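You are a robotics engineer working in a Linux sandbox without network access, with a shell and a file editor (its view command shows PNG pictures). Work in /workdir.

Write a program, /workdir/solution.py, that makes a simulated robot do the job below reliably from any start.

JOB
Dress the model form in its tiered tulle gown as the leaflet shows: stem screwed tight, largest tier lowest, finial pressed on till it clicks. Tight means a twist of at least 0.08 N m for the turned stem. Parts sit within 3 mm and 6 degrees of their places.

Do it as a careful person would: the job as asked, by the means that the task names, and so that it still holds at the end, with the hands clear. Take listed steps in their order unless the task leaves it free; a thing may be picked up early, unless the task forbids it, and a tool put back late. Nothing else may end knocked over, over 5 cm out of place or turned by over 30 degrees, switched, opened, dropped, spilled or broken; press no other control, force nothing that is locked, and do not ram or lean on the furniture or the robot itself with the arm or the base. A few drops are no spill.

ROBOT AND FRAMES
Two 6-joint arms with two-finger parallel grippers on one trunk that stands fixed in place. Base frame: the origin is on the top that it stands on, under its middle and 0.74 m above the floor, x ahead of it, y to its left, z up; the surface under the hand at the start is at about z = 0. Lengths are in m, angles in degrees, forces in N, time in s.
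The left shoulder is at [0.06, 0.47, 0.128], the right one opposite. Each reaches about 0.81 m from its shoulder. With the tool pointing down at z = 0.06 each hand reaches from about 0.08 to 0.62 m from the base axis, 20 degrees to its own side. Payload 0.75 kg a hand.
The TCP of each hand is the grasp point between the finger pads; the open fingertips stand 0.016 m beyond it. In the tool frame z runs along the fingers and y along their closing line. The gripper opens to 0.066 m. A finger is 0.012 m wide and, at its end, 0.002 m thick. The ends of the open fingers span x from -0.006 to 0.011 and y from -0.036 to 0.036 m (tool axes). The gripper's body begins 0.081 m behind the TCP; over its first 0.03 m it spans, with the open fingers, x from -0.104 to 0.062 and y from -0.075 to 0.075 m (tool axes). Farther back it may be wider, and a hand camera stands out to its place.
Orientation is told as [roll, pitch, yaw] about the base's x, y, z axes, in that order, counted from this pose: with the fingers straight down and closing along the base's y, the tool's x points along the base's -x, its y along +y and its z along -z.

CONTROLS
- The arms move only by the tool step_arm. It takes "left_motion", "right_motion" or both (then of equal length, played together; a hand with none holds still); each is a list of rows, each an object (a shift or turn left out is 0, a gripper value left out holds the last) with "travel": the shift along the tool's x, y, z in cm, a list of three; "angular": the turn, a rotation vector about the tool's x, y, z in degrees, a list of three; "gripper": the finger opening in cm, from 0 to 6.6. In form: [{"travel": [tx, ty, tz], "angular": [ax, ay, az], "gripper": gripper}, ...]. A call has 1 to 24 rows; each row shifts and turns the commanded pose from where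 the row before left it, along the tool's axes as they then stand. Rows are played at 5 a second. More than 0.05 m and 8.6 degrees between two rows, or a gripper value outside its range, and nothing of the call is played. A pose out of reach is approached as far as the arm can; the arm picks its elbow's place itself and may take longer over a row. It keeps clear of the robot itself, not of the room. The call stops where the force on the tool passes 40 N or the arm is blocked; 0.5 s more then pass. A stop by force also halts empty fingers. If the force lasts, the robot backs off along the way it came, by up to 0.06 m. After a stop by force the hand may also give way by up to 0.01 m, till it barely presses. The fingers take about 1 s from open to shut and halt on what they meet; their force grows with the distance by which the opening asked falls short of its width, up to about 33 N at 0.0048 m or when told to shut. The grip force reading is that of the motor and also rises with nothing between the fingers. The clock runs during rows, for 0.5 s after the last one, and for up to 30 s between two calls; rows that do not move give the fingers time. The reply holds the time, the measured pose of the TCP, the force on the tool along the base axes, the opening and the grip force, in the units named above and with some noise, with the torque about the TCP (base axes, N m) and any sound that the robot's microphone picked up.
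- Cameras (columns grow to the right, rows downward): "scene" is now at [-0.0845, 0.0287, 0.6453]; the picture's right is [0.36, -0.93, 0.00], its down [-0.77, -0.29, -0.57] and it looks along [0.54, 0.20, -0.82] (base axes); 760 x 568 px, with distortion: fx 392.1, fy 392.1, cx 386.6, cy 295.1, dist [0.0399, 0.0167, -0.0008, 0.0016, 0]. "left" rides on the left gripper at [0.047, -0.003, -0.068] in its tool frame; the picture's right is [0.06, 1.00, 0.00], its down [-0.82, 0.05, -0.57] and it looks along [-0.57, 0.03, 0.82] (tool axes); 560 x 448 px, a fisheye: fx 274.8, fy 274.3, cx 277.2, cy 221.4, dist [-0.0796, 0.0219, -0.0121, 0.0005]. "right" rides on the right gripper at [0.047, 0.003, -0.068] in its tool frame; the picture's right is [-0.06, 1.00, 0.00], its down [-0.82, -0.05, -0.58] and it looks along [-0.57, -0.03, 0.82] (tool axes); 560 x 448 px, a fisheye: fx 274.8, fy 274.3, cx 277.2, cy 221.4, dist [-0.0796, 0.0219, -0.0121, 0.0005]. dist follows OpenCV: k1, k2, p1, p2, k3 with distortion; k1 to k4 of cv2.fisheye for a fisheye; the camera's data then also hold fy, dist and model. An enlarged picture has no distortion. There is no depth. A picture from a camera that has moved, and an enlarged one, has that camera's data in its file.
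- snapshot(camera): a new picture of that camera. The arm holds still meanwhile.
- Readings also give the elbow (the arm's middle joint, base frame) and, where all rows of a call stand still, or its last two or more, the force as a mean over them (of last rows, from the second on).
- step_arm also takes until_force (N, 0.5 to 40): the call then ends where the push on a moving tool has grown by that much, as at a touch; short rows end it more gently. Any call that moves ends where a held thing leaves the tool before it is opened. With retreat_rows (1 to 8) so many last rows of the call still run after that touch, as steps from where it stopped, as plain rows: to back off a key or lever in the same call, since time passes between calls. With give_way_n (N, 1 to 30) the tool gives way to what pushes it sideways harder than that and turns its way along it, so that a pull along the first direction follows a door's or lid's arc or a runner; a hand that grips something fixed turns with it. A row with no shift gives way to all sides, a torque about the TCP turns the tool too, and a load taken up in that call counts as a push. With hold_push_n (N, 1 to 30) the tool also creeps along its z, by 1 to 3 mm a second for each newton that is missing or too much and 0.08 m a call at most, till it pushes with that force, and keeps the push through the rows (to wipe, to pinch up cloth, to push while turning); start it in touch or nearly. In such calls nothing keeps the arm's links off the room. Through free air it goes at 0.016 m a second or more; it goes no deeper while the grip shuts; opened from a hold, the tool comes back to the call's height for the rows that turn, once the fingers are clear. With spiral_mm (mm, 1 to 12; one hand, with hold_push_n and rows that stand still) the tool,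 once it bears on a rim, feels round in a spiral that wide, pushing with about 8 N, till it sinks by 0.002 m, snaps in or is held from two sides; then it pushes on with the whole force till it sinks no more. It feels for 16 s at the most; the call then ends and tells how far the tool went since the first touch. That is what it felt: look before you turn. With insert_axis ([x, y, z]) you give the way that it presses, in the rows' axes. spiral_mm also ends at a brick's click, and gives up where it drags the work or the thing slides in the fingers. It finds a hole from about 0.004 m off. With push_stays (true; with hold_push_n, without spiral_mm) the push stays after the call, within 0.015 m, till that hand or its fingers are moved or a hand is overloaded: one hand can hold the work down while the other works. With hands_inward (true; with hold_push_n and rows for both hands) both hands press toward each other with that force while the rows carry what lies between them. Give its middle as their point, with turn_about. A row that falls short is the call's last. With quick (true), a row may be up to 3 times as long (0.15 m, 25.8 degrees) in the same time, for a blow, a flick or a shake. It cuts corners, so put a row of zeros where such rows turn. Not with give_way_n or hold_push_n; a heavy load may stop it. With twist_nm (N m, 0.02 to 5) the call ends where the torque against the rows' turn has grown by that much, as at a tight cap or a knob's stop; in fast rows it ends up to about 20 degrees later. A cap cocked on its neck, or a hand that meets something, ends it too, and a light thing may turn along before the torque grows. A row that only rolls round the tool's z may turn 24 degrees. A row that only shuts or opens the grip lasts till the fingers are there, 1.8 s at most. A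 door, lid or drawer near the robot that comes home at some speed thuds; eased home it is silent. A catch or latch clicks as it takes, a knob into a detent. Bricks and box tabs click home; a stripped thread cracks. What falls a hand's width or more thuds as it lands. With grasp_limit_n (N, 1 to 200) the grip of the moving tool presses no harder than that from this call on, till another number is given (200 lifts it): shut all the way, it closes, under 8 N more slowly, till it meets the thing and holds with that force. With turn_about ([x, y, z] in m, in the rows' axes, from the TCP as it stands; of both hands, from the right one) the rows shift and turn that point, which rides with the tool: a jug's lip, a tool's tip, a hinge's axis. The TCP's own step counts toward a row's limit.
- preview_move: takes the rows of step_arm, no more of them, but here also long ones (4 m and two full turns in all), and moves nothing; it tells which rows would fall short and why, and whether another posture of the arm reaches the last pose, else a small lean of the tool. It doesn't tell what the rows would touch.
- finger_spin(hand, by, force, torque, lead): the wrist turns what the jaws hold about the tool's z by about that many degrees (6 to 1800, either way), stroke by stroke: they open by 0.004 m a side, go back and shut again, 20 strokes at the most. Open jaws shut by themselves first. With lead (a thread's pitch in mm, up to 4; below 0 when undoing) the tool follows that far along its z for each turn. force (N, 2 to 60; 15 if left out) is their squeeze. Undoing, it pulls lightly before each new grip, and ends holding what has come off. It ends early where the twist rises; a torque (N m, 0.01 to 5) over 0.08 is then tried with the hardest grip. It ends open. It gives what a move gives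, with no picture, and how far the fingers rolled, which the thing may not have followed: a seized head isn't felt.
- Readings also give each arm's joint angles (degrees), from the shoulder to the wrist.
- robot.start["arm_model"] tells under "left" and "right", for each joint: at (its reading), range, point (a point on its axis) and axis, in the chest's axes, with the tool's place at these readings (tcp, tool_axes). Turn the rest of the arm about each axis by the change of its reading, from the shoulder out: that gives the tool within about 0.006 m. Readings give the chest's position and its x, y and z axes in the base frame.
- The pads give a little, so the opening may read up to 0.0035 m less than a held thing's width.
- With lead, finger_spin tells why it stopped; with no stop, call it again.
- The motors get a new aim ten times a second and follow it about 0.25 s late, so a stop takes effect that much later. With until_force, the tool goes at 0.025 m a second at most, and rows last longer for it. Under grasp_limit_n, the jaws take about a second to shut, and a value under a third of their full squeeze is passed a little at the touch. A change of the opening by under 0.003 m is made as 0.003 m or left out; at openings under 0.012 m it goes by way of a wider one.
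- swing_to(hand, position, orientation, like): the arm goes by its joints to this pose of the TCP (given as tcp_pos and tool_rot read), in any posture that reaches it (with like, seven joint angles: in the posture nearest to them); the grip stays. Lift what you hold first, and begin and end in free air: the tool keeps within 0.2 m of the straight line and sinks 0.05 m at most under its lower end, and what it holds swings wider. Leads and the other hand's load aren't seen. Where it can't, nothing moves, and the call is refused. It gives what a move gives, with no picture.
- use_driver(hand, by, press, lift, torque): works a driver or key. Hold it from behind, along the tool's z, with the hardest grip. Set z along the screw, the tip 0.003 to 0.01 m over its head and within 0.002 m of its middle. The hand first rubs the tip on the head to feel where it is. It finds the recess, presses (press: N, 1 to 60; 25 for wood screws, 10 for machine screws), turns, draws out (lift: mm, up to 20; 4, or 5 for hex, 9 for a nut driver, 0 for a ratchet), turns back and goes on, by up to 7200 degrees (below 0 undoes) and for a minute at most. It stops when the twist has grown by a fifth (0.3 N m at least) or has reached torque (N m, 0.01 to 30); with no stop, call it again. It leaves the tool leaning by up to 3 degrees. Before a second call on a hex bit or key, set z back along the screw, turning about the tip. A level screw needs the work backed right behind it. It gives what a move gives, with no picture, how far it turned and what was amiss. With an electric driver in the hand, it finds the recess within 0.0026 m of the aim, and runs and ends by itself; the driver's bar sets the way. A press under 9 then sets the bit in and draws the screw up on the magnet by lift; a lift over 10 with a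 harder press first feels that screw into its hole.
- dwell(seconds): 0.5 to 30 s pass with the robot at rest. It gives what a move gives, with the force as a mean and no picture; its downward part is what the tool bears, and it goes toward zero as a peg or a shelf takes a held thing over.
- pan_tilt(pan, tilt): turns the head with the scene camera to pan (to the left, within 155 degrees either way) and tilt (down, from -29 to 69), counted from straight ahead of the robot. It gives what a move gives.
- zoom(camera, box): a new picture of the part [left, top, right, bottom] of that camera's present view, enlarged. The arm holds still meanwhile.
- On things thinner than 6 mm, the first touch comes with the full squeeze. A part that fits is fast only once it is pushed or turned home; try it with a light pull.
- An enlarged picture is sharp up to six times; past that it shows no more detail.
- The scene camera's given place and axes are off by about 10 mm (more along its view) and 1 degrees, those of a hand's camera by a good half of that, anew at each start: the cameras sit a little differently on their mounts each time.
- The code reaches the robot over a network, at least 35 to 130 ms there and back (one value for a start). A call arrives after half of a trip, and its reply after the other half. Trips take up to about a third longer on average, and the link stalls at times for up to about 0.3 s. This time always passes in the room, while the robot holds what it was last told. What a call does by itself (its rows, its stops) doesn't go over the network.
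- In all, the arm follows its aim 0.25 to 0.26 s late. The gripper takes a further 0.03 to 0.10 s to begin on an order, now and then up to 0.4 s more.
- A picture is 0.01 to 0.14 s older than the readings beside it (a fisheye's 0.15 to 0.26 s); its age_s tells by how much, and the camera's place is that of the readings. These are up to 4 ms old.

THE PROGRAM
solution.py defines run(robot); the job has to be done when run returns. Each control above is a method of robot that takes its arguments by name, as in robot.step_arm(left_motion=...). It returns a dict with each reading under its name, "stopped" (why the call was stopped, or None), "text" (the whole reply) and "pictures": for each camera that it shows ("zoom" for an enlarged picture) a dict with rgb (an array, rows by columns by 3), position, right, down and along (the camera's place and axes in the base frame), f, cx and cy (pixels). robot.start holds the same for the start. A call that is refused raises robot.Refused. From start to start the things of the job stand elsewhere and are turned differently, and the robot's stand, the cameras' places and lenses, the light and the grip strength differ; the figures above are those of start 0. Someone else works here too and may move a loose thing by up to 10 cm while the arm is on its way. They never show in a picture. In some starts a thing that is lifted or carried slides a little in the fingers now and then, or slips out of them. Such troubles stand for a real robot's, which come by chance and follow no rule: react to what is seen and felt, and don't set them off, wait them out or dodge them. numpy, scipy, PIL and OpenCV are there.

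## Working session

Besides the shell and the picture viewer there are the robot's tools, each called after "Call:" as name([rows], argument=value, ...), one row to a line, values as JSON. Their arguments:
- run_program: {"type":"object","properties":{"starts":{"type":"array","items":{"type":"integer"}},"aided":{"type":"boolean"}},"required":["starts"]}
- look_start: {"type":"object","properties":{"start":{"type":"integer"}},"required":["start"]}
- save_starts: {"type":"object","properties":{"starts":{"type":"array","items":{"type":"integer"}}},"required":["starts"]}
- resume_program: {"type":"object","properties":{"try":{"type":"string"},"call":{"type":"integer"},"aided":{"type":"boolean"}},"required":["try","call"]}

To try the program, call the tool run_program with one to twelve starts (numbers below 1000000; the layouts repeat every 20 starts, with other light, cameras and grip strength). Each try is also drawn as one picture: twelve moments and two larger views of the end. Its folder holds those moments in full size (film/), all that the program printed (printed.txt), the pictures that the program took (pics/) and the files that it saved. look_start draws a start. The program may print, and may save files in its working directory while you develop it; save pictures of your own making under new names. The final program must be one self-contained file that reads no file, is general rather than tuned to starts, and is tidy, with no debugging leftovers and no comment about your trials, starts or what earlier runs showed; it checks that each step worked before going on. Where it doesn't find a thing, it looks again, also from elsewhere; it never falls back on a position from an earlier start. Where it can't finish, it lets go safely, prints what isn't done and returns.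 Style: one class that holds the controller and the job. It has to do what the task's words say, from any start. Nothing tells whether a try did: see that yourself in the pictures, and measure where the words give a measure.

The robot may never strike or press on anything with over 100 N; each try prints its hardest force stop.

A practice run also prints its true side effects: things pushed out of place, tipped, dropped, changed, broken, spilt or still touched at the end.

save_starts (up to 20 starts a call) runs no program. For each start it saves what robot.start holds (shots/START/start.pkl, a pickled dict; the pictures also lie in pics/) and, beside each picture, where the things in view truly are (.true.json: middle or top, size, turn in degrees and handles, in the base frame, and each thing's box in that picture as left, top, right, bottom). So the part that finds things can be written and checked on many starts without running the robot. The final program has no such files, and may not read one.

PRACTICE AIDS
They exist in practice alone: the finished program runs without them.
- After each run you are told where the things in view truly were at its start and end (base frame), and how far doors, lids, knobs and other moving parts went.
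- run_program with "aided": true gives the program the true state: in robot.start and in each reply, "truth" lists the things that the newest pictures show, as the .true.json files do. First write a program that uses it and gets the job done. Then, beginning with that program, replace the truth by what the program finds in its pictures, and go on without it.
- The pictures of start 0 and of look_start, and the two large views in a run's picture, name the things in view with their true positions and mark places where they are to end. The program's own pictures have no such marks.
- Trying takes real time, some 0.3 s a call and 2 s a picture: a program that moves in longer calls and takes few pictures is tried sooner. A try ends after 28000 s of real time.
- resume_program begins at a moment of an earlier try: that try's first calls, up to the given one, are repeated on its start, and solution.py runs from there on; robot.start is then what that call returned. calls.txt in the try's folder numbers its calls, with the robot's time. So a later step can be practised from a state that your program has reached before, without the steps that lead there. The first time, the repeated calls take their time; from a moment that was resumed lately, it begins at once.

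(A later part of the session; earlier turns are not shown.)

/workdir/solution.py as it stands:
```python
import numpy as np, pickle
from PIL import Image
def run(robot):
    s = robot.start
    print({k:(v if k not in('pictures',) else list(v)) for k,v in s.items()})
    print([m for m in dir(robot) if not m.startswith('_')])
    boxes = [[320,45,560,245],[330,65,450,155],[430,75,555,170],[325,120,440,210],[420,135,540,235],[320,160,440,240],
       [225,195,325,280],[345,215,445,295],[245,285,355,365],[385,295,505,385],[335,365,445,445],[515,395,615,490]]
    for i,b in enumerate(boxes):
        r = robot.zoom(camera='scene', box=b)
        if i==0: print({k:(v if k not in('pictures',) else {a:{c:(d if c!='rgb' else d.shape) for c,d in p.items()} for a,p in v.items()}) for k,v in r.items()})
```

View /workdir/view/a.png

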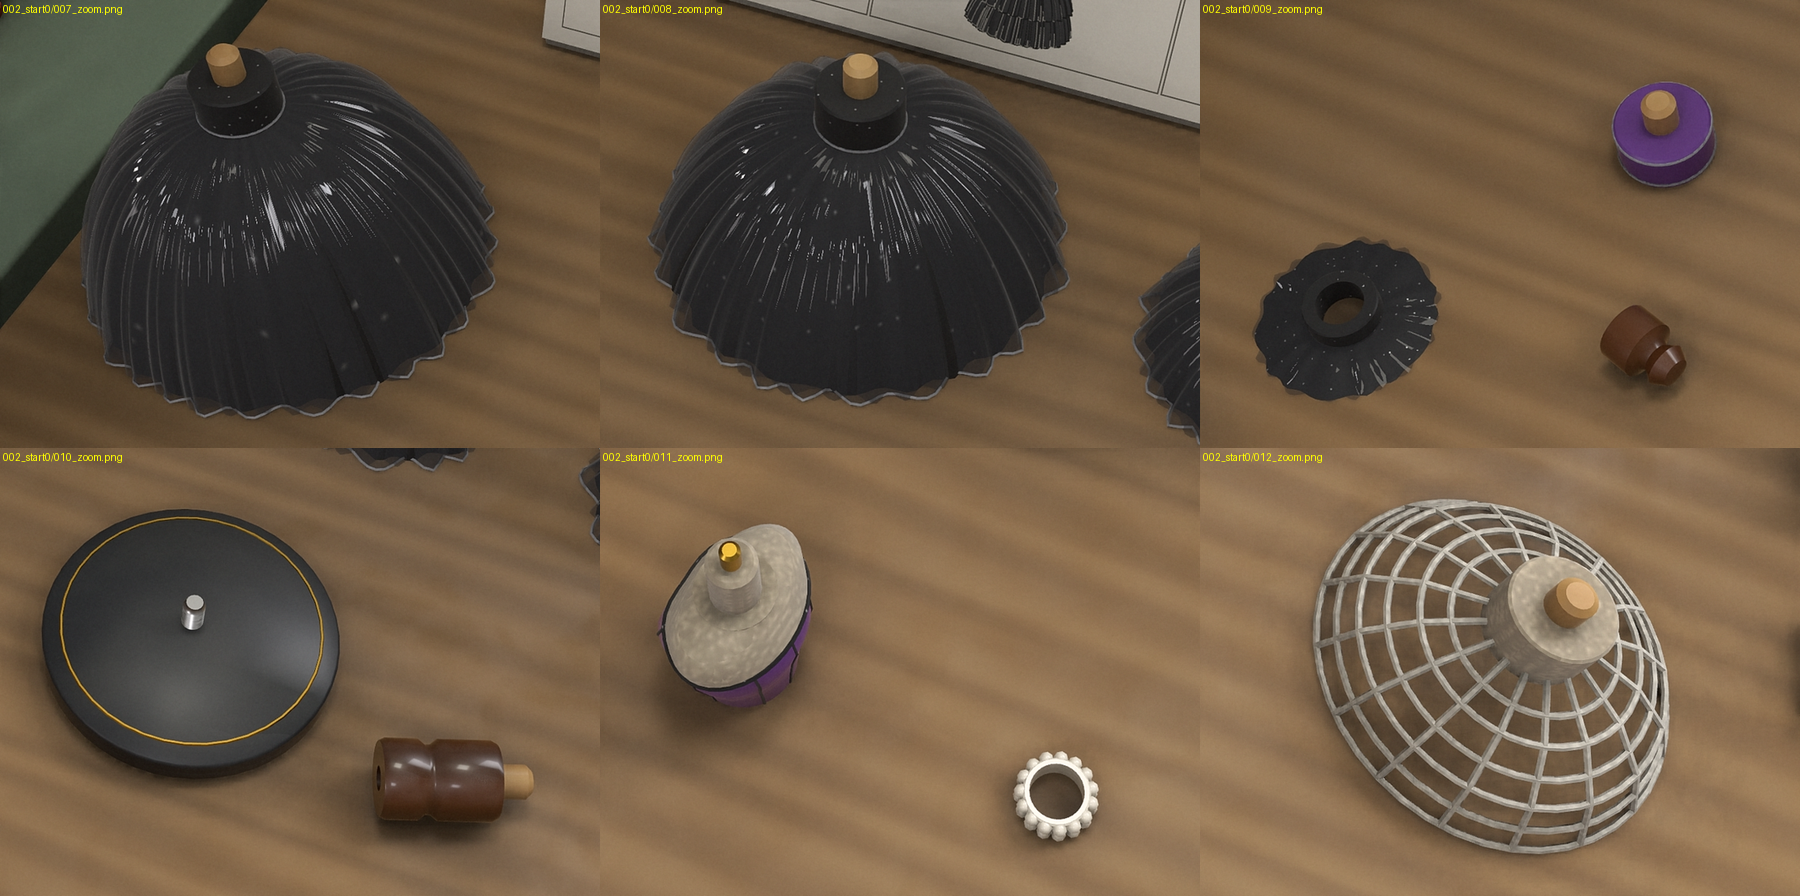

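View /workdir/view/b.png

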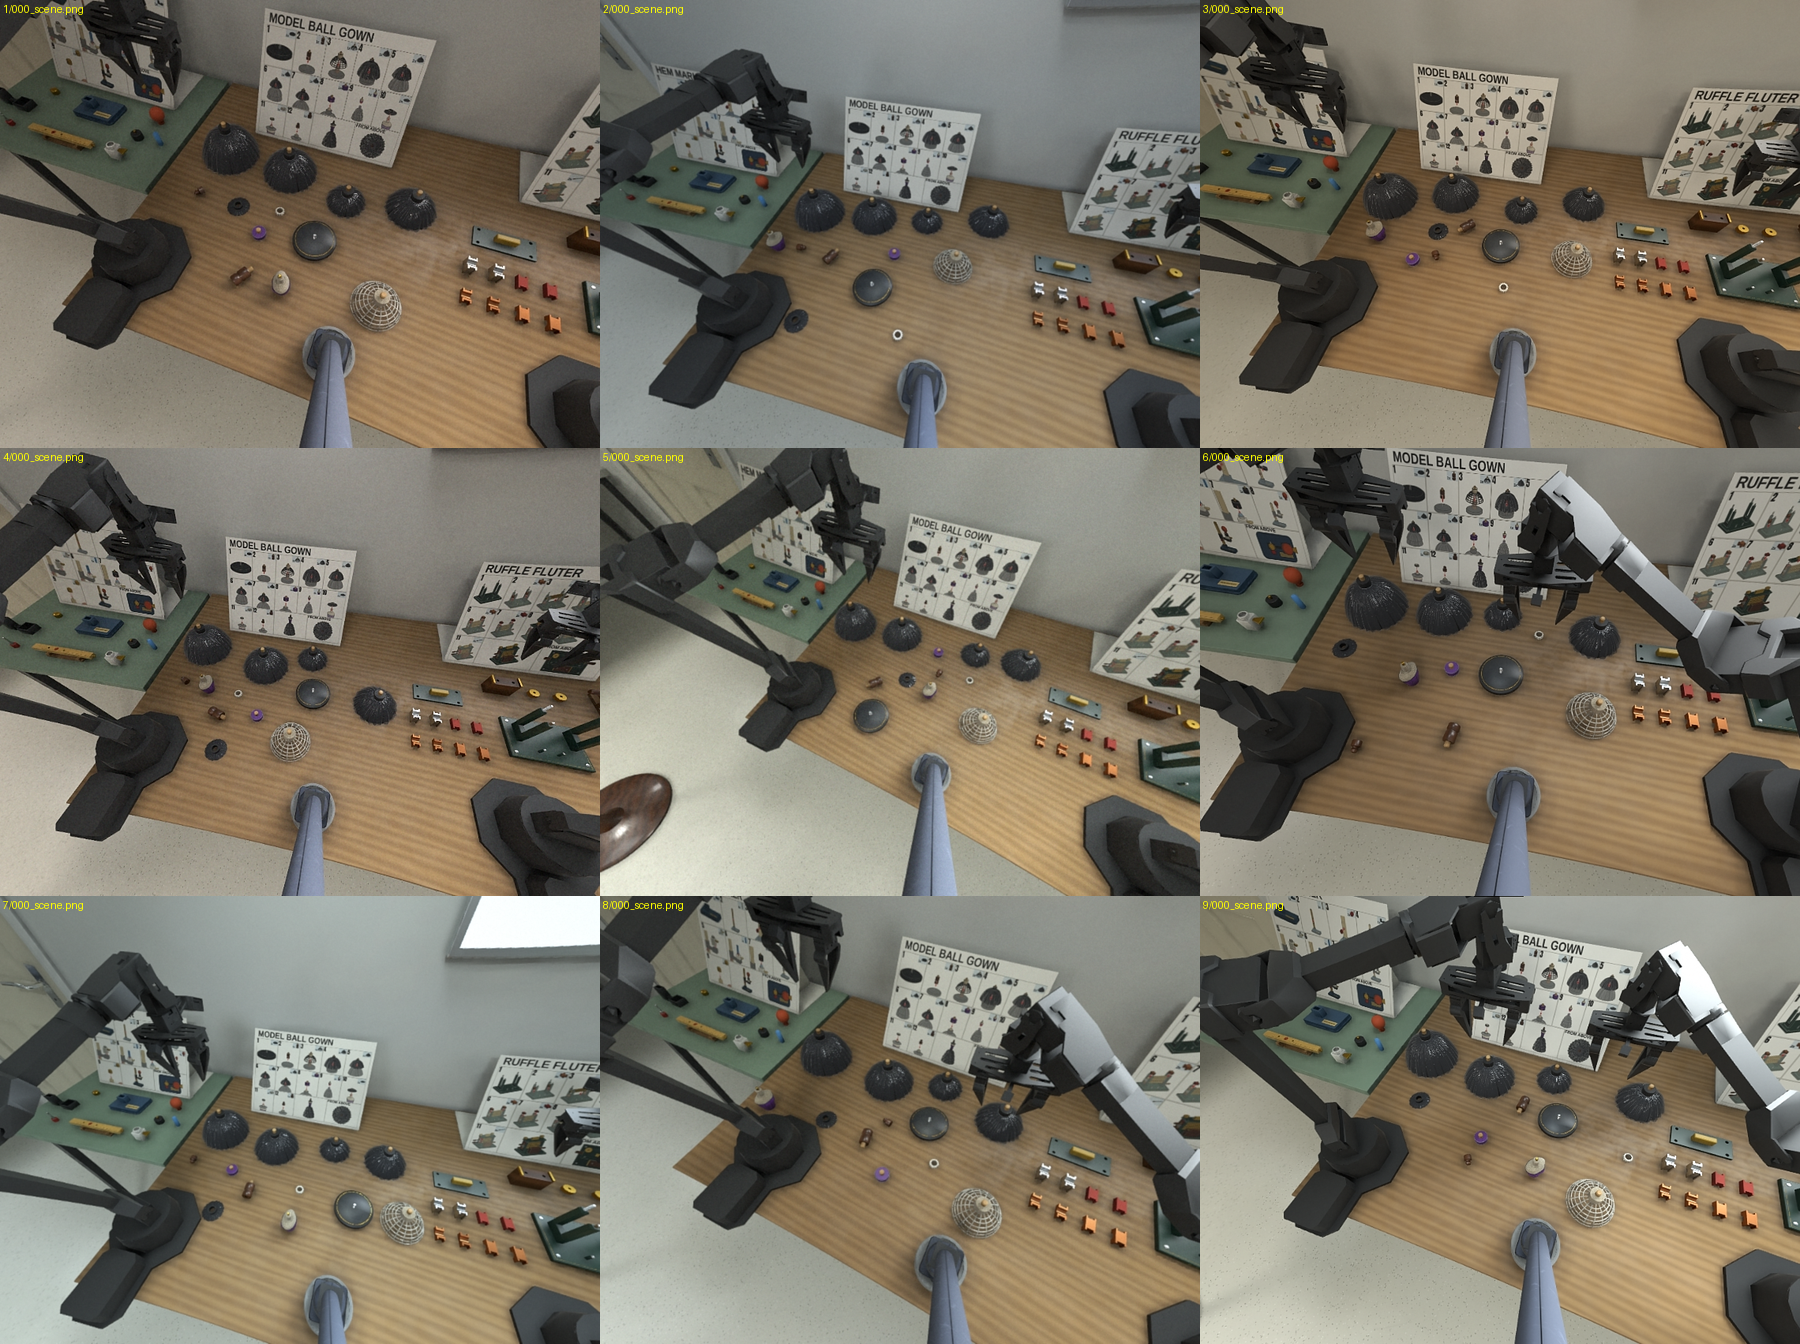

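View /workdir/view/c.png

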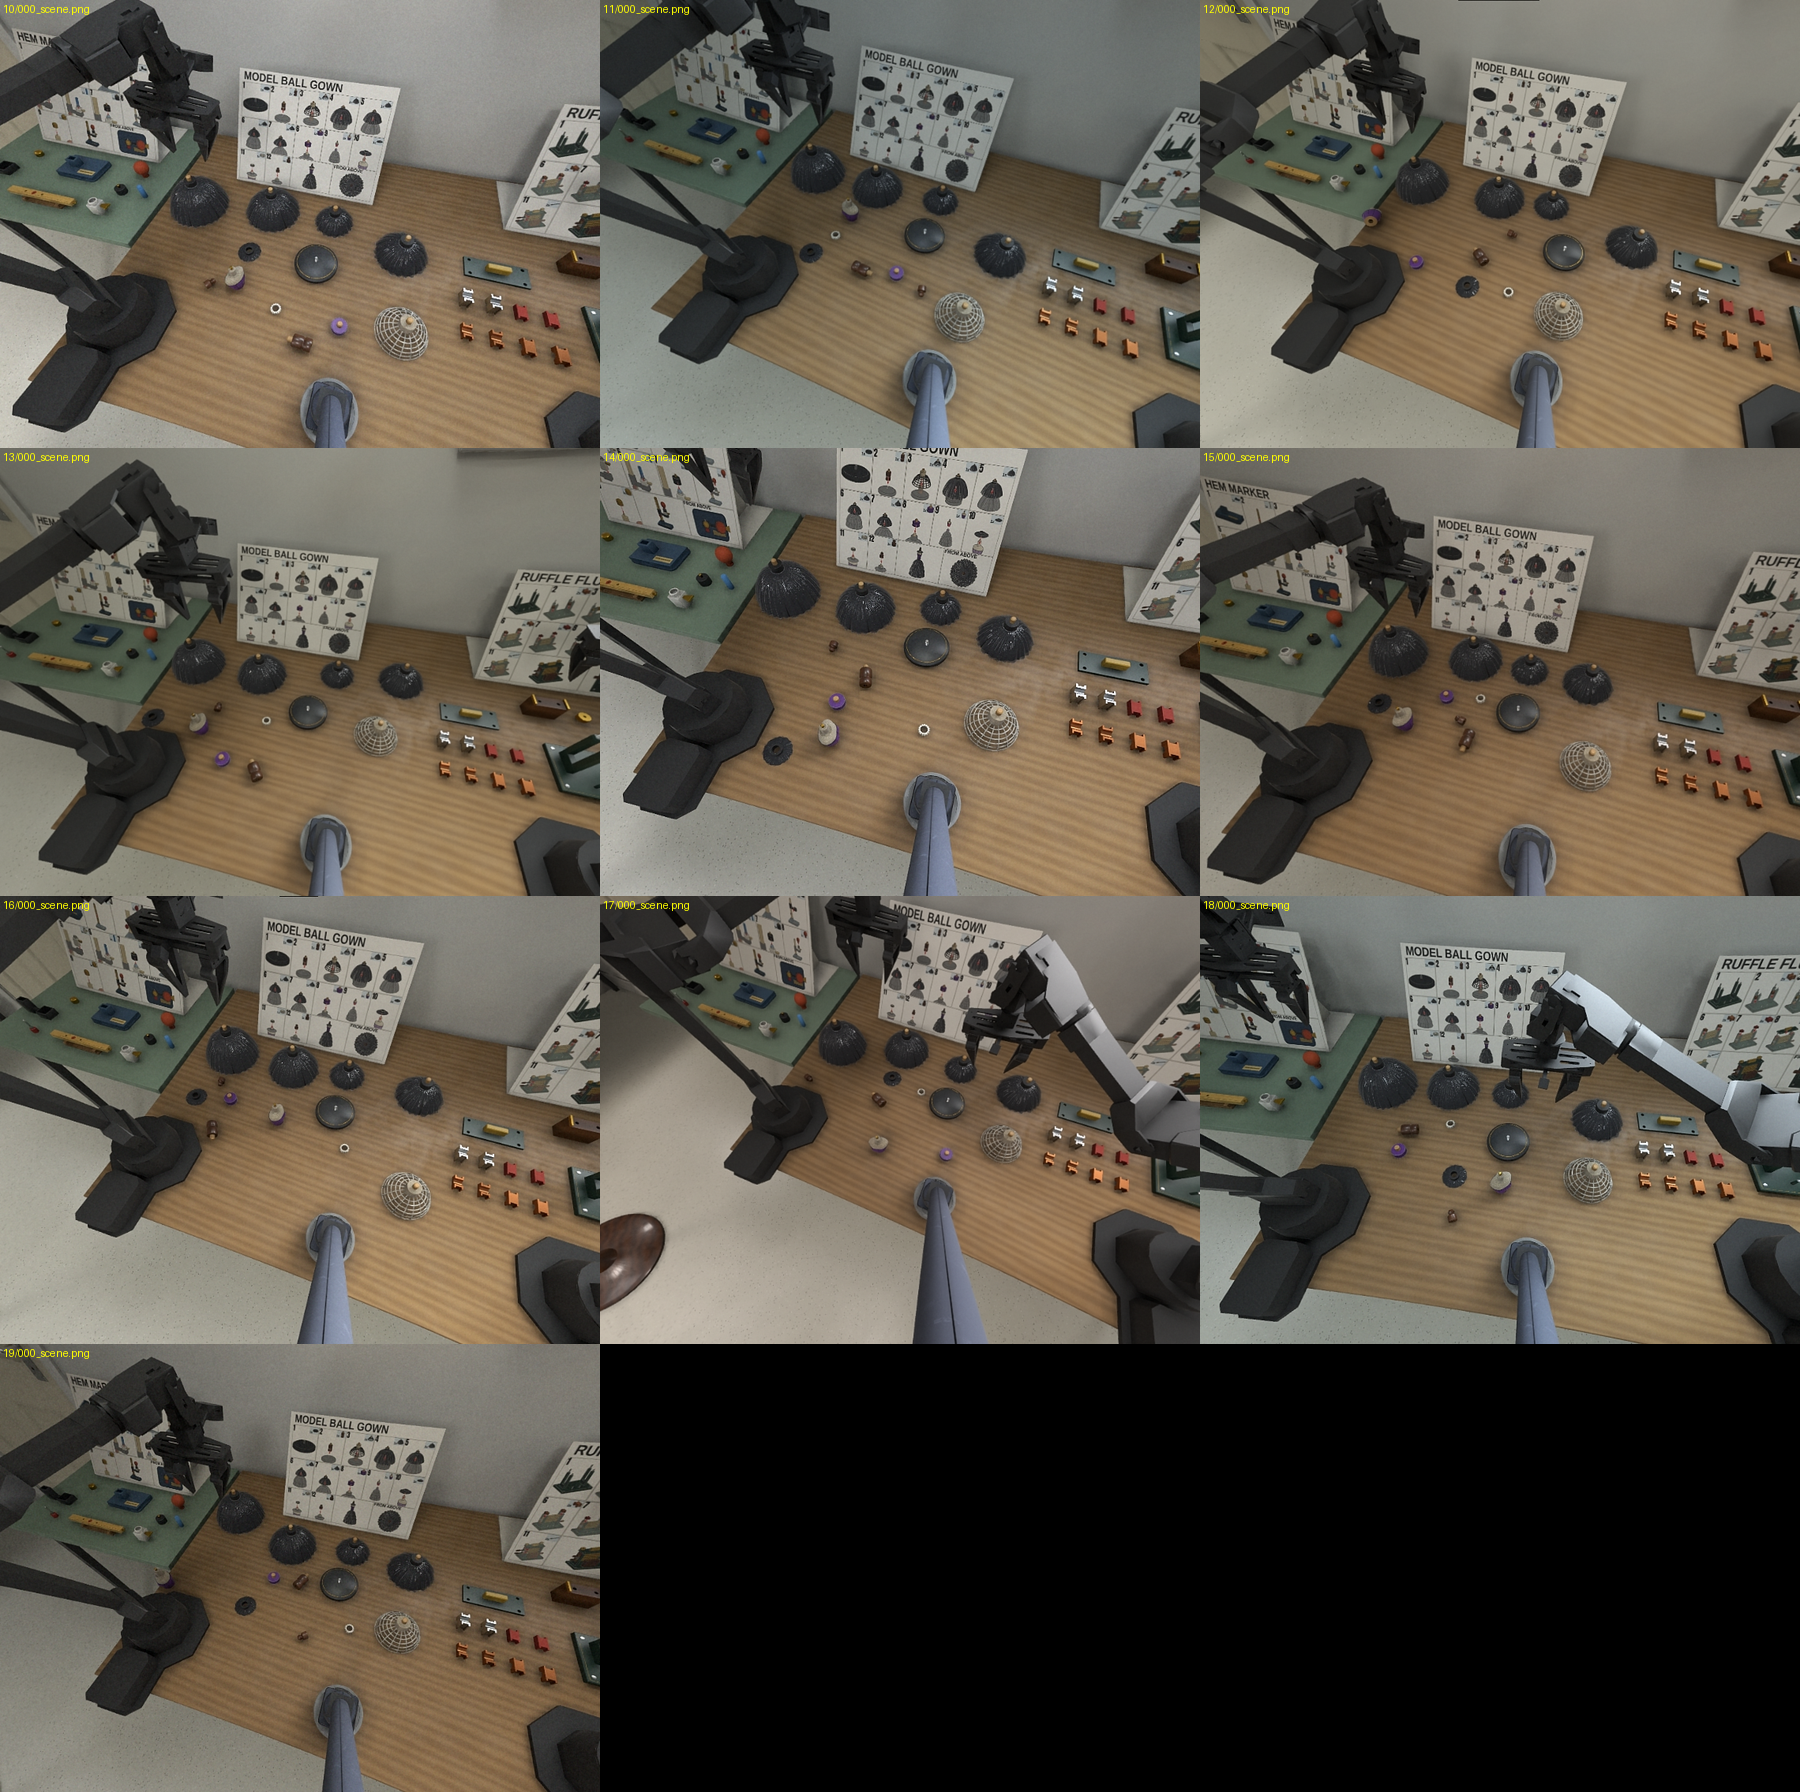

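```bash
cd /workdir && cat > dev/tab.py <<'EOF'
import json,pickle,numpy as np
T={}
for s in range(20):
    d={}
    for c in('scene','left','right'):
        for t in json.load(open(f'shots/{s}/pics/000_{c}.true.json'))['things']: d[t['name']]=t
    T[s]=d
names=['model form foot','turned stem','hoop cage','largest tulle tier','large tulle tier','medium tulle tier','small tulle tier','satin sash','model bodice','neck ruff','pearl choker','neck finial']
for n in names:
    print(n, {tuple(T[s][n]['size']) for s in T if n in T[s]})
    print('  '+' | '.join(f"{s}:{T[s][n]['centre'][0]:.3f},{T[s][n]['centre'][1]:.3f},y{T[s][n]['yaw']:.0f}"+(f",t{T[s][n]['tilt']}" if T[s][n]['tilt'] else '') if n in T[s] else f'{s}:--' for s in T))
print({n for s in T for n in T[s]}-set(names))
for s in range(20):
    d=pickle.load(open(f'shots/{s}/start.pkl','rb'))
    p=d['pictures']['scene']
    print(s,d['left_tcp_pos'],d['left_tool_rot'],d['right_tcp_pos'],d['right_tool_rot'],d['head pan, tilt'],np.round(p['position'],3),p['f'],d['arm_model']['left']['point'][1],d['chest position'],d['pictures']['left']['f'])
EOF
python3 dev/tab.py
```

```text
model form foot {(0.108, 0.108, 0.033)}
  0:0.288,0.110,y-93 | 1:0.241,0.108,y173 | 2:0.196,0.177,y-154 | 3:0.273,0.075,y-2 | 4:0.317,0.054,y-115 | 5:0.079,0.225,y-90 | 6:0.271,0.069,y-67 | 7:0.231,-0.031,y171 | 8:0.310,0.155,y-97 | 9:0.327,0.033,y-60 | 10:0.300,0.095,y-90 | 11:0.325,0.122,y-13 | 12:0.314,0.013,y34 | 13:0.304,0.102,y-88 | 14:0.338,0.088,y-85 | 15:0.300,0.080,y-99 | 16:0.322,0.076,y-10 | 17:0.284,0.057,y-88 | 18:0.282,0.074,y-93 | 19:0.320,0.072,y95
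turned stem {(0.028, 0.027, 0.052)}
  0:0.263,0.007,y19,t90 | 1:0.099,0.232,y59,t90 | 2:0.258,0.325,y68,t90 | 3:0.316,0.188,y-135,t90 | 4:0.189,0.314,y-19,t90 | 5:0.179,0.271,y-128,t90 | 6:0.100,0.150,y-97,t90 | 7:0.213,0.274,y95,t90 | 8:0.186,0.285,y-76,t90 | 9:0.336,0.138,y-94,t90 | 10:0.104,0.083,y177,t90 | 11:0.168,0.227,y-6,t90 | 12:0.227,0.216,y144,t90 | 13:0.114,0.192,y127,t90 | 14:0.226,0.201,y107,t90 | 15:0.191,0.179,y-94,t90 | 16:0.158,0.365,y-60,t90 | 17:0.214,0.256,y154,t90 | 18:0.281,0.336,y-170,t90 | 19:0.296,0.175,y68,t90
hoop cage {(0.112, 0.112, 0.076)}
  0:0.185,-0.145,y103 | 1:0.136,-0.070,y-27 | 2:0.318,-0.026,y-122 | 3:0.269,-0.127,y-45 | 4:0.153,0.089,y-87 | 5:0.192,-0.080,y-75 | 6:0.202,-0.149,y5 | 7:0.230,-0.161,y90 | 8:0.139,-0.038,y38 | 9:0.138,-0.095,y-51 | 10:0.184,-0.120,y45 | 11:0.151,-0.024,y10 | 12:0.149,-0.014,y173 | 13:0.274,-0.087,y13 | 14:0.186,-0.087,y155 | 15:0.207,-0.093,y-43 | 16:0.155,-0.143,y87 | 17:0.219,-0.125,y-52 | 18:0.207,-0.124,y-60 | 19:0.226,-0.102,y-106
largest tulle tier {(0.16, 0.16, 0.112)}
  0:0.391,0.477,y-140 | 1:0.435,0.428,y90 | 2:0.411,0.437,y90 | 3:0.386,0.451,y89 | 4:0.436,0.455,y88 | 5:0.380,0.464,y-88 | 6:0.430,0.440,y90 | 7:0.409,0.449,y94 | 8:0.398,0.558,y93 | 9:0.420,0.467,y-179 | 10:0.407,0.466,y72 | 11:0.419,0.504,y79 | 12:0.410,0.488,y64 | 13:0.405,0.482,y25 | 14:0.416,0.479,y87 | 15:0.407,0.452,y94 | 16:0.430,0.440,y90 | 17:0.363,0.459,y-121 | 18:0.425,0.442,y86 | 19:0.494,0.462,y-72
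large tulle tier {(0.15, 0.15, 0.092)}
  0:0.442,0.234,y90 | 1:0.429,0.243,y82 | 2:0.440,0.255,y90 | 3:0.440,0.255,y90 | 4:0.396,0.231,y84 | 5:0.411,0.279,y89 | 6:0.440,0.255,y90 | 7:0.389,0.250,y94 | 8:0.399,0.328,y87 | 9:0.406,0.266,y88 | 10:0.440,0.255,y90 | 11:0.434,0.310,y91 | 12:0.435,0.239,y89 | 13:0.408,0.273,y97 | 14:0.417,0.267,y164 | 15:0.442,0.234,y90 | 16:0.436,0.239,y91 | 17:0.431,0.251,y90 | 18:0.440,0.255,y90 | 19:0.420,0.247,y89
medium tulle tier {(0.128, 0.128, 0.079)}
  0:0.421,-0.079,y-79 | 1:0.416,-0.099,y28 | 2:0.514,-0.116,y-170 | 3:0.470,-0.157,y106 | 4:0.316,-0.138,y108 | 5:0.464,-0.151,y177 | 6:0.422,-0.152,y94 | 7:0.415,-0.111,y-160 | 8:0.402,-0.017,y34 | 9:0.466,-0.168,y-174 | 10:0.385,-0.106,y-101 | 11:0.345,-0.077,y-86 | 12:0.392,-0.151,y80 | 13:0.475,-0.148,y-145 | 14:0.412,-0.088,y30 | 15:0.433,-0.080,y94 | 16:0.451,-0.133,y93 | 17:0.401,-0.136,y-111 | 18:0.381,-0.150,y-170 | 19:0.422,-0.115,y-114
small tulle tier {(0.102, 0.102, 0.065)}
  0:0.444,0.072,y84 | 1:0.384,0.067,y76 | 2:0.465,0.080,y90 | 3:0.413,0.036,y65 | 4:0.456,0.080,y88 | 5:0.439,0.001,y100 | 6:0.459,0.095,y85 | 7:0.425,0.054,y91 | 8:0.455,0.164,y95 | 9:0.465,0.080,y90 | 10:0.445,0.079,y34 | 11:0.459,0.120,y88 | 12:0.459,0.083,y91 | 13:0.457,0.044,y95 | 14:0.465,0.080,y90 | 15:0.442,0.079,y-80 | 16:0.460,0.078,y86 | 17:0.423,0.056,y-11 | 18:0.442,0.089,y158 | 19:0.448,0.059,y90
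satin sash {(0.034, 0.034, 0.028)}
  0:0.279,0.290,y141 | 1:0.213,0.243,y139 | 2:0.312,0.149,y130 | 3:0.189,0.306,y-99 | 4:0.208,0.202,y132 | 5:0.389,0.124,y155 | 6:0.267,0.190,y-121 | 7:0.262,0.353,y-18 | 8:0.119,0.198,y166 | 9:0.204,0.209,y142 | 10:0.159,0.009,y179 | 11:0.192,0.148,y37 | 12:0.156,0.364,y-145 | 13:0.123,0.279,y22 | 14:0.150,0.241,y4 | 15:0.299,0.267,y-165 | 16:0.269,0.368,y-161 | 17:0.126,0.007,y-14 | 18:0.221,0.341,y159 | 19:0.285,0.257,y-51
model bodice {(0.052, 0.04, 0.08)}
  0:0.134,0.168,y169 | 1:0.102,0.139,y-157 | 2:0.255,0.498,y170 | 3:0.247,0.428,y-16 | 4:0.271,0.381,y176 | 5:0.223,0.093,y-15 | 6:0.225,0.279,y168 | 7:0.145,0.130,y-177 | 8:0.164,0.590,y-4 | 9:0.165,0.050,y-38 | 10:0.201,0.265,y164 | 11:0.309,0.333,y-107 | 12:0.247,0.559,y130,t112 | 13:0.192,0.371,y173 | 14:0.072,0.225,y20 | 15:0.203,0.337,y162 | 16:0.249,0.217,y-3 | 17:0.077,0.186,y-71 | 18:0.162,0.074,y-48 | 19:0.181,0.547,y-129
neck ruff {(0.058, 0.055, 0.011)}
  0:0.180,0.360,y26 | 1:0.273,0.328,y-10 | 2:0.065,0.335,y69 | 3:0.294,0.269,y-112 | 4:0.092,0.283,y114 | 5:0.244,0.179,y-29 | 6:0.287,0.475,y-22 | 7:0.131,0.350,y12 | 8:0.197,0.420,y50 | 9:0.260,0.425,y114 | 10:0.293,0.270,y-167 | 11:0.167,0.375,y-179 | 12:0.142,0.215,y-145 | 13:0.197,0.518,y173 | 14:0.021,0.321,y-108 | 15:0.244,0.428,y-54 | 16:0.248,0.467,y-86 | 17:0.308,0.250,y-175 | 18:0.175,0.189,y-117 | 19:0.181,0.302,y100
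pearl choker {(0.024, 0.023, 0.008)}
  0:0.125,0.066,y-38 | 1:0.293,0.219,y167 | 2:0.093,0.077,y-96 | 3:0.153,0.047,y-27 | 4:0.271,0.284,y-110 | 5:0.328,-0.012,y-69 | 6:0.405,-0.009,y13 | 7:0.250,0.130,y36 | 8:0.205,0.095,y-58 | 9:0.282,-0.161,y-129 | 10:0.163,0.155,y90 | 11:0.236,0.342,y-79 | 12:0.161,0.113,y-55 | 13:0.252,0.207,y36 | 14:0.137,0.045,y9 | 15:0.317,0.182,y-37 | 16:0.224,0.023,y61 | 17:0.292,0.144,y171 | 18:0.317,0.233,y-66 | 19:0.197,0.015,y-152
neck finial {(0.02, 0.02, 0.026)}
  0:0.199,0.258,y-110,t90 | 1:0.275,0.442,y143,t90 | 2:0.264,0.425,y-85,t90 | 3:0.209,0.246,y-149,t90 | 4:0.285,0.467,y63,t90 | 5:0.305,0.091,y175,t90 | 6:0.047,0.341,y-177,t90 | 7:0.266,0.493,y-165,t90 | 8:0.262,0.261,y79,t90 | 9:0.132,0.214,y-148,t90 | 10:0.183,0.323,y-37,t90 | 11:0.170,0.074,y-167,t90 | 12:0.321,0.157,y-98,t90 | 13:0.264,0.353,y8,t90 | 14:0.281,0.302,y-177,t90 | 15:0.243,0.213,y74,t90 | 16:0.312,0.420,y-174,t90 | 17:0.200,0.491,y-109,t90 | 18:0.081,0.171,y25,t90 | 19:0.139,0.123,y129,t90
{'chalk cartridge', 'fluter yoke', 'double bearing', 'puffer ball', 'feed block', 'thumb nut', 'half bearing', 'gown leaflet', 'rubber buffer'}
0 [0.3632, 0.4388, 0.3156] [0.0, 0.4, 0.0] [0.3957, -0.4699, 0.2041] [-0.1, 0.7, 0.3] [20.8, 55.0] [-0.084  0.029  0.645] 392.1 [0.06, 0.47, 0.0] [-0.0001, -0.0, 0.1279] 274.8
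1 [0.3097, 0.4551, 0.2971] [0.2, 0.4, 0.0] [0.3958, -0.4705, 0.2044] [-0.1, 0.6, 0.1] [17.8, 60.5] [-0.09   0.022  0.638] 378.8 [0.06, 0.47, 0.0] [-0.0001, -0.0, 0.1281] 274.8
2 [0.3785, 0.4345, 0.2459] [0.2, 0.6, 0.0] [0.396, -0.4701, 0.2044] [-0.1, 0.6, 0.2] [14.1, 52.6] [-0.079  0.02   0.649] 316.5 [0.06, 0.47, 0.0] [-0.0001, 0.0002, 0.1279] 274.8
3 [0.3438, 0.4649, 0.296] [0.1, 0.4, -0.1] [0.396, -0.4699, 0.2046] [-0.1, 0.6, 0.3] [9.5, 57.1] [-0.083  0.013  0.642] 323.0 [0.06, 0.47, 0.0] [-0.0001, -0.0, 0.1281] 274.8
4 [0.3537, 0.4211, 0.2993] [0.2, 0.5, -0.1] [0.3959, -0.4702, 0.2044] [-0.1, 0.5, 0.3] [10.3, 54.9] [-0.08   0.014  0.645] 304.7 [0.06, 0.47, 0.0] [0.0, -0.0001, 0.1281] 274.8
5 [0.3028, 0.3472, 0.3098] [0.3, 0.4, 0.0] [0.3959, -0.4701, 0.2044] [-0.1, 0.6, 0.0] [23.7, 59.9] [-0.092  0.03   0.639] 279.3 [0.06, 0.47, 0.0] [0.0002, 0.0001, 0.1281] 274.8
6 [0.3046, 0.2874, 0.2942] [0.3, 0.3, -0.1] [0.29, 0.0037, 0.2129] [-0.8, 0.4, 0.1] [9.7, 61.6] [-0.089  0.012  0.636] 374.4 [0.06, 0.47, 0.0] [-0.0001, -0.0001, 0.1281] 274.8
7 [0.3135, 0.4097, 0.3292] [0.0, 0.4, 0.0] [0.3961, -0.4694, 0.2046] [0.1, 0.6, 0.1] [15.0, 49.4] [-0.076  0.023  0.654] 304.7 [0.06, 0.47, 0.0] [-0.0001, -0.0, 0.128] 274.8
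8 [0.2965, 0.4222, 0.3427] [0.2, 0.4, 0.0] [0.2898, 0.0056, 0.2115] [-0.7, 0.4, 0.2] [26.7, 58.1] [-0.091  0.034  0.641] 333.7 [0.06, 0.47, 0.0] [-0.0, -0.0001, 0.1279] 274.8
9 [0.2884, 0.2063, 0.2836] [0.5, 0.5, 0.1] [0.3525, -0.0351, 0.2135] [-0.6, 0.3, 0.1] [19.4, 59.3] [-0.089  0.025  0.639] 347.5 [0.06, 0.47, 0.0] [0.0001, -0.0, 0.1281] 274.8
10 [0.3187, 0.3529, 0.2851] [0.2, 0.3, 0.0] [0.396, -0.4702, 0.2043] [0.1, 0.6, -0.3] [15.5, 53.4] [-0.08   0.022  0.648] 372.2 [0.06, 0.47, 0.0] [0.0, -0.0001, 0.128] 274.8
11 [0.299, 0.3808, 0.3181] [0.2, 0.3, 0.0] [0.396, -0.4698, 0.205] [0.1, 0.5, -0.2] [21.2, 56.4] [-0.086  0.029  0.643] 365.3 [0.06, 0.47, 0.0] [-0.0001, 0.0, 0.128] 274.8
12 [0.3527, 0.4357, 0.2728] [0.1, 0.5, 0.0] [0.3958, -0.4699, 0.2051] [-0.1, 0.5, 0.3] [21.1, 56.2] [-0.086  0.028  0.644] 350.0 [0.06, 0.47, 0.0] [-0.0002, -0.0001, 0.128] 274.8
13 [0.2832, 0.3085, 0.3311] [0.2, 0.3, 0.0] [0.3959, -0.47, 0.2044] [-0.1, 0.6, 0.3] [13.7, 52.2] [-0.078  0.02   0.649] 343.1 [0.06, 0.47, 0.0] [0.0001, -0.0, 0.1279] 274.8
14 [0.3416, 0.4242, 0.3215] [0.1, 0.5, 0.0] [0.3958, -0.4703, 0.2046] [-0.1, 0.5, 0.3] [15.5, 61.0] [-0.09   0.02   0.637] 398.1 [0.06, 0.47, 0.0] [0.0, 0.0, 0.1281] 274.8
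15 [0.3505, 0.3461, 0.241] [0.3, 0.5, -0.1] [0.3959, -0.4702, 0.2048] [-0.2, 0.6, 0.3] [13.8, 52.9] [-0.079  0.02   0.648] 376.7 [0.06, 0.47, 0.0] [0.0002, 0.0001, 0.128] 274.8
16 [0.2838, 0.3486, 0.3304] [0.1, 0.3, -0.1] [0.396, -0.4701, 0.2046] [0.1, 0.6, 0.1] [18.3, 61.2] [-0.091  0.023  0.637] 346.7 [0.06, 0.47, 0.0] [0.0001, 0.0001, 0.128] 274.8
17 [0.3699, 0.3099, 0.2843] [0.4, 0.5, 0.1] [0.2896, 0.0007, 0.2121] [-0.7, 0.4, 0.1] [22.7, 64.8] [-0.098  0.026  0.632] 294.3 [0.06, 0.47, 0.0] [-0.0002, -0.0, 0.128] 274.8
18 [0.3342, 0.4966, 0.2957] [0.0, 0.4, 0.1] [0.29, 0.0017, 0.214] [-0.4, 0.2, 0.1] [8.5, 57.0] [-0.083  0.012  0.642] 362.6 [0.06, 0.47, 0.0] [-0.0001, 0.0001, 0.128] 274.8
19 [0.3111, 0.391, 0.2711] [0.3, 0.2, -0.2] [0.3965, -0.4696, 0.2665] [-0.1, 0.6, -0.1] [17.1, 57.4] [-0.086  0.023  0.642] 333.3 [0.06, 0.47, 0.0] [0.0002, -0.0001, 0.128] 274.8
```

```bash
cd /workdir && cat > dev/lib0.py <<'EOF'
import numpy as np, pickle, time
from scipy.spatial.transform import Rotation as Rot
np.set_printoptions(precision=4, suppress=True, linewidth=200)
R0=np.diag([-1.,1,-1])
def rmat(rpy): return Rot.from_euler('xyz',rpy,degrees=True).as_matrix()@R0
def rpy(R): return Rot.from_matrix(R@R0).as_euler('xyz',degrees=True)
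class Arm:
    def __init__(s,robot,side):
        s.r=robot; s.side=side; s.take(robot.start); s.cp=s.p.copy(); s.cR=s.R.copy()
    def take(s,d):
        s.d=d; k=s.side
        s.p=np.array(d[k+'_tcp_pos']); s.R=rmat(d[k+'_tool_rot']); s.f=np.array(d[k+'_force']); s.w=d[k+'_grip_width']; s.q=np.array(d[k+'_joint angles'])
    def rows(s,p,R,step=0.03,ang=8.0,n=None):
        dv=Rot.from_matrix(s.cR.T@R).as_rotvec()
        n=n or max(1,int(np.ceil(max(np.linalg.norm(p-s.cp)/step,np.degrees(np.linalg.norm(dv))/ang))))
        out=[];Rc=s.cR
        for i in range(n):
            out.append({'travel':(Rc.T@(p-s.cp)/n*100).tolist(),'angular':np.degrees(dv/n).tolist()})
            Rc=Rc@Rot.from_rotvec(dv/n).as_matrix()
        return out
    def go(s,p,R=None,grip=None,step=0.03,n=None,still=0,**kw):
        p=np.array(p,float); R=s.cR if R is None else R
        rows=s.rows(p,R,step,n=n)+[{'travel':[0,0,0]} for _ in range(still)]
        if grip is not None: rows[0]['gripper']=grip*100
        for i in range(0,len(rows),24):
            d=s.r.step_arm(**{s.side+'_motion':rows[i:i+24]},**kw); s.take(d)
            if d['stopped']: print('STOP',d['stopped']); break
        s.cp=p; s.cR=R
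        return d
    def show(s,tag=''):
        print(f"{tag} t={s.d['time_s']:.1f} cmd",s.cp,'err mm',np.round((s.p-s.cp)*1000,1),'rot err',np.round(np.degrees(Rot.from_matrix(s.R@s.cR.T).as_rotvec()),1),'F',s.f,'w',s.w,'q',s.q)
EOF
cat > dev/e1.py <<'EOF'
def run(robot):
    import os; print(os.getcwd(), os.path.exists('/workdir/dev/lib0.py'))
    L=Arm(robot,'left')
    t=time.time()
    d=L.go(L.cp); print(d['text']); print(d.keys(), list(d['pictures']), time.time()-t); L.show('zero')
    for i in range(3): L.go(L.cp); L.show('zero')
    t=time.time()
    d=L.go([0.288,0.11,0.2],rmat([0,0,0])); L.show('far'); print(time.time()-t, d['text'][:200])
    for i in range(2): L.go(L.cp); L.show('zero')
    d=robot.dwell(seconds=3); L.take(d); L.show('dwell')
    for ax in range(3):
        for sg in (1,-1):
            for i in range(6):
                v=np.zeros(3); v[ax]=sg*0.001
                L.go(L.cp+v); L.show(f'ax{ax} {sg}')
    t=time.time()
    d=robot.snapshot(camera='scene'); print(d['text'],time.time()-t)
    d=robot.snapshot(camera='left')
    d=robot.zoom(camera='left',box=[180,120,380,280])
    d=robot.zoom(camera='scene',box=[330,100,530,300])
    print(robot.preview_move(left_motion=[{'travel':[0,-40,0]}])['text'])
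    print(robot.preview_move(left_motion=[{'travel':[0,0,-25]}]))
EOF
cat dev/lib0.py dev/e1.py > solution.py
```

```text
(no output)
```

Call:
run_program(starts=[0])

```text
start 0: the program ran to its end; ended at 40 s after 50 calls; force stops 0; side effects: none; picture: runs/003_start0/film.png
truly, at the start (base frame, m): model form foot middle [0.288, 0.11, 0.017], turned -93.0 degrees; hoop cage middle [0.185, -0.145, 0.038], turned 103.0 degrees; largest tulle tier middle [0.391, 0.477, 0.056], turned -140.0 degrees; large tulle tier middle [0.442, 0.234, 0.046], turned 90.0 degrees; medium tulle tier middle [0.421, -0.079, 0.04], turned -79.0 degrees; small tulle tier middle [0.444, 0.072, 0.033], turned 84.0 degrees; satin sash middle [0.279, 0.29, 0.014], turned 141.0 degrees; model bodice middle [0.134, 0.168, 0.04], turned 169.0 degrees; neck ruff middle [0.18, 0.36, 0.006], turned 26.0 degrees; pearl choker middle [0.125, 0.066, 0.004], turned -38.0 degrees; turned stem middle [0.263, 0.007, 0.014], turned 19.0 degrees; neck finial middle [0.199, 0.258, 0.01], turned -110.0 degrees; feed block middle [0.445, -0.5, 0.027], turned -90.0 degrees; rubber buffer middle [0.295, -0.418, 0.007], turned -90.0 degrees; thumb nut middle [0.445, -0.595, 0.008], turned 90.0 degrees; fluter yoke middle [0.39, -0.325, 0.014], turned -90.0 degrees
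truly, at the end (base frame, m): model form foot middle [0.288, 0.11, 0.017], turned -93.0 degrees; hoop cage middle [0.185, -0.145, 0.038], turned 103.0 degrees; largest tulle tier middle [0.391, 0.477, 0.056], turned -140.0 degrees; large tulle tier middle [0.442, 0.234, 0.046], turned 90.0 degrees; medium tulle tier middle [0.421, -0.079, 0.04], turned -79.0 degrees; small tulle tier middle [0.444, 0.072, 0.033], turned 84.0 degrees; satin sash middle [0.279, 0.29, 0.014], turned 141.0 degrees; model bodice middle [0.134, 0.168, 0.04], turned 169.0 degrees; neck ruff middle [0.18, 0.36, 0.006], turned 26.0 degrees; pearl choker middle [0.125, 0.066, 0.004], turned -38.0 degrees; turned stem middle [0.263, 0.007, 0.014], turned 19.0 degrees; neck finial middle [0.199, 0.258, 0.01], turned -110.0 degrees; feed block middle [0.445, -0.5, 0.027], turned -90.0 degrees; rubber buffer middle [0.295, -0.418, 0.007], turned -90.0 degrees; thumb nut middle [0.445, -0.595, 0.008], turned 90.0 degrees; fluter yoke middle [0.39, -0.325, 0.014], turned -90.0 degrees
0.3  2.3 -7.4] rot err [ 1.3  0.3 -0. ] F [-1.   3.1 -1.3] w 0.0659 q [57.7 13.7  0.  78.7 -0.4 88.8 57.6]
ax2 1 t=31.0 cmd [0.288 0.11  0.201] err mm [ 0.7  1.3 -7.4] rot err [ 1.1  0.2 -0. ] F [-0.3  2.3 -1.4] w 0.0659 q [57.7 13.8  0.  78.5 -0.4 88.8 57.6]
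ax2 1 t=31.7 cmd [0.288 0.11  0.202] err mm [ 1.1  0.9 -6. ] rot err [ 1.   0.1 -0. ] F [-2.   2.3 -1.6] w 0.0659 q [57.7 13.8  0.  78.1 -0.4 89.1 57.7]
ax2 1 t=32.5 cmd [0.288 0.11  0.203] err mm [ 0.9  1.2 -6.8] rot err [ 1.1  0.1 -0. ] F [-0.5  2.6 -1.4] w 0.0659 q [57.7 13.8  0.  78.  -0.4 89.2 57.7]
ax2 1 t=33.3 cmd [0.288 0.11  0.204] err mm [ 1.1  0.8 -5.6] rot err [ 1.   0.1 -0. ] F [-0.8  2.6 -0.5] w 0.0659 q [57.7 13.8  0.  77.6 -0.4 89.5 57.7]
ax2 1 t=34.1 cmd [0.288 0.11  0.205] err mm [ 1.1  0.8 -6.4] rot err [ 1.   0.1 -0. ] F [-0.6  2.1 -2. ] w 0.0659 q [57.7 13.8  0.  77.6 -0.4 89.5 57.7]
ax2 1 t=34.9 cmd [0.288 0.11  0.206] err mm [ 0.7  0.9 -6.3] rot err [ 1.1  0.1 -0. ] F [-1.9  2.9 -1.2] w 0.0659 q [57.7 13.8  0.  77.4 -0.4 89.9 57.7]
ax2 -1 t=35.6 cmd [0.288 0.11  0.205] err mm [ 0.7  0.8 -5. ] rot err [ 1.1  0.1 -0. ] F [0.6 0.7 0.1] w 0.0659 q [57.7 13.8  0.  77.3 -0.4 89.9 57.7]
ax2 -1 t=36.4 cmd [0.288 0.11  0.204] err mm [ 0.7  0.7 -4. ] rot err [ 1.1  0.1 -0. ] F [-0.2  0.4  0.1] w 0.0659 q [57.7 13.8  0.  77.3 -0.4 89.9 57.7]
ax2 -1 t=37.2 cmd [0.288 0.11  0.203] err mm [ 1.2  0.1 -3.2] rot err [0.9 0.  0. ] F [ 0.1 -0.8  1. ] w 0.0659 q [57.7 13.8  0.  77.3 -0.4 89.7 57.7]
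ax2 -1 t=38.0 cmd [0.288 0.11  0.202] err mm [ 1.4 -0.3 -2.3] rot err [ 0.8 -0.1  0. ] F [ 0.1 -1.1  0.7] w 0.0659 q [57.7 13.8  0.  77.3 -0.4 89.6 57.7]
ax2 -1 t=38.8 cmd [0.288 0.11  0.201] err mm [ 1.5 -0.4 -2.4] rot err [ 0.8 -0.1  0. ] F [ 1.3 -1.4  2.2] w 0.0659 q [57.7 13.8  0.  77.6 -0.4 89.3 57.7]
ax2 -1 t=39.6 cmd [0.288 0.11  0.2  ] err mm [ 1.3 -0.3 -2.2] rot err [ 0.7 -0.1  0. ] F [ 0.4 -1.1  2.4] w 0.0659 q [57.7 13.8  0.  77.8 -0.4 89.1 57.7]
taken 0.7718539237976074
left hand would fall short: row 1 (row 1: the arm is stretched; short by 0.269 m and 0.0 degrees; no clear posture reaches the last pose from here)
{'stopped': None, 'text': 'left hand would fall short: row 1 (row 1: joint 5 at its end (1 is at the shoulder); short by 0.1 m and 0.0 degrees; no clear posture reaches the last pose from here)', 'left hand would fall short': 'row 1 (row 1: joint 5 at its end (1 is at the shoulder); short by 0.1 m and 0.0 degrees; no clear posture reaches the last pose from here)', 'pictures': {}}
```

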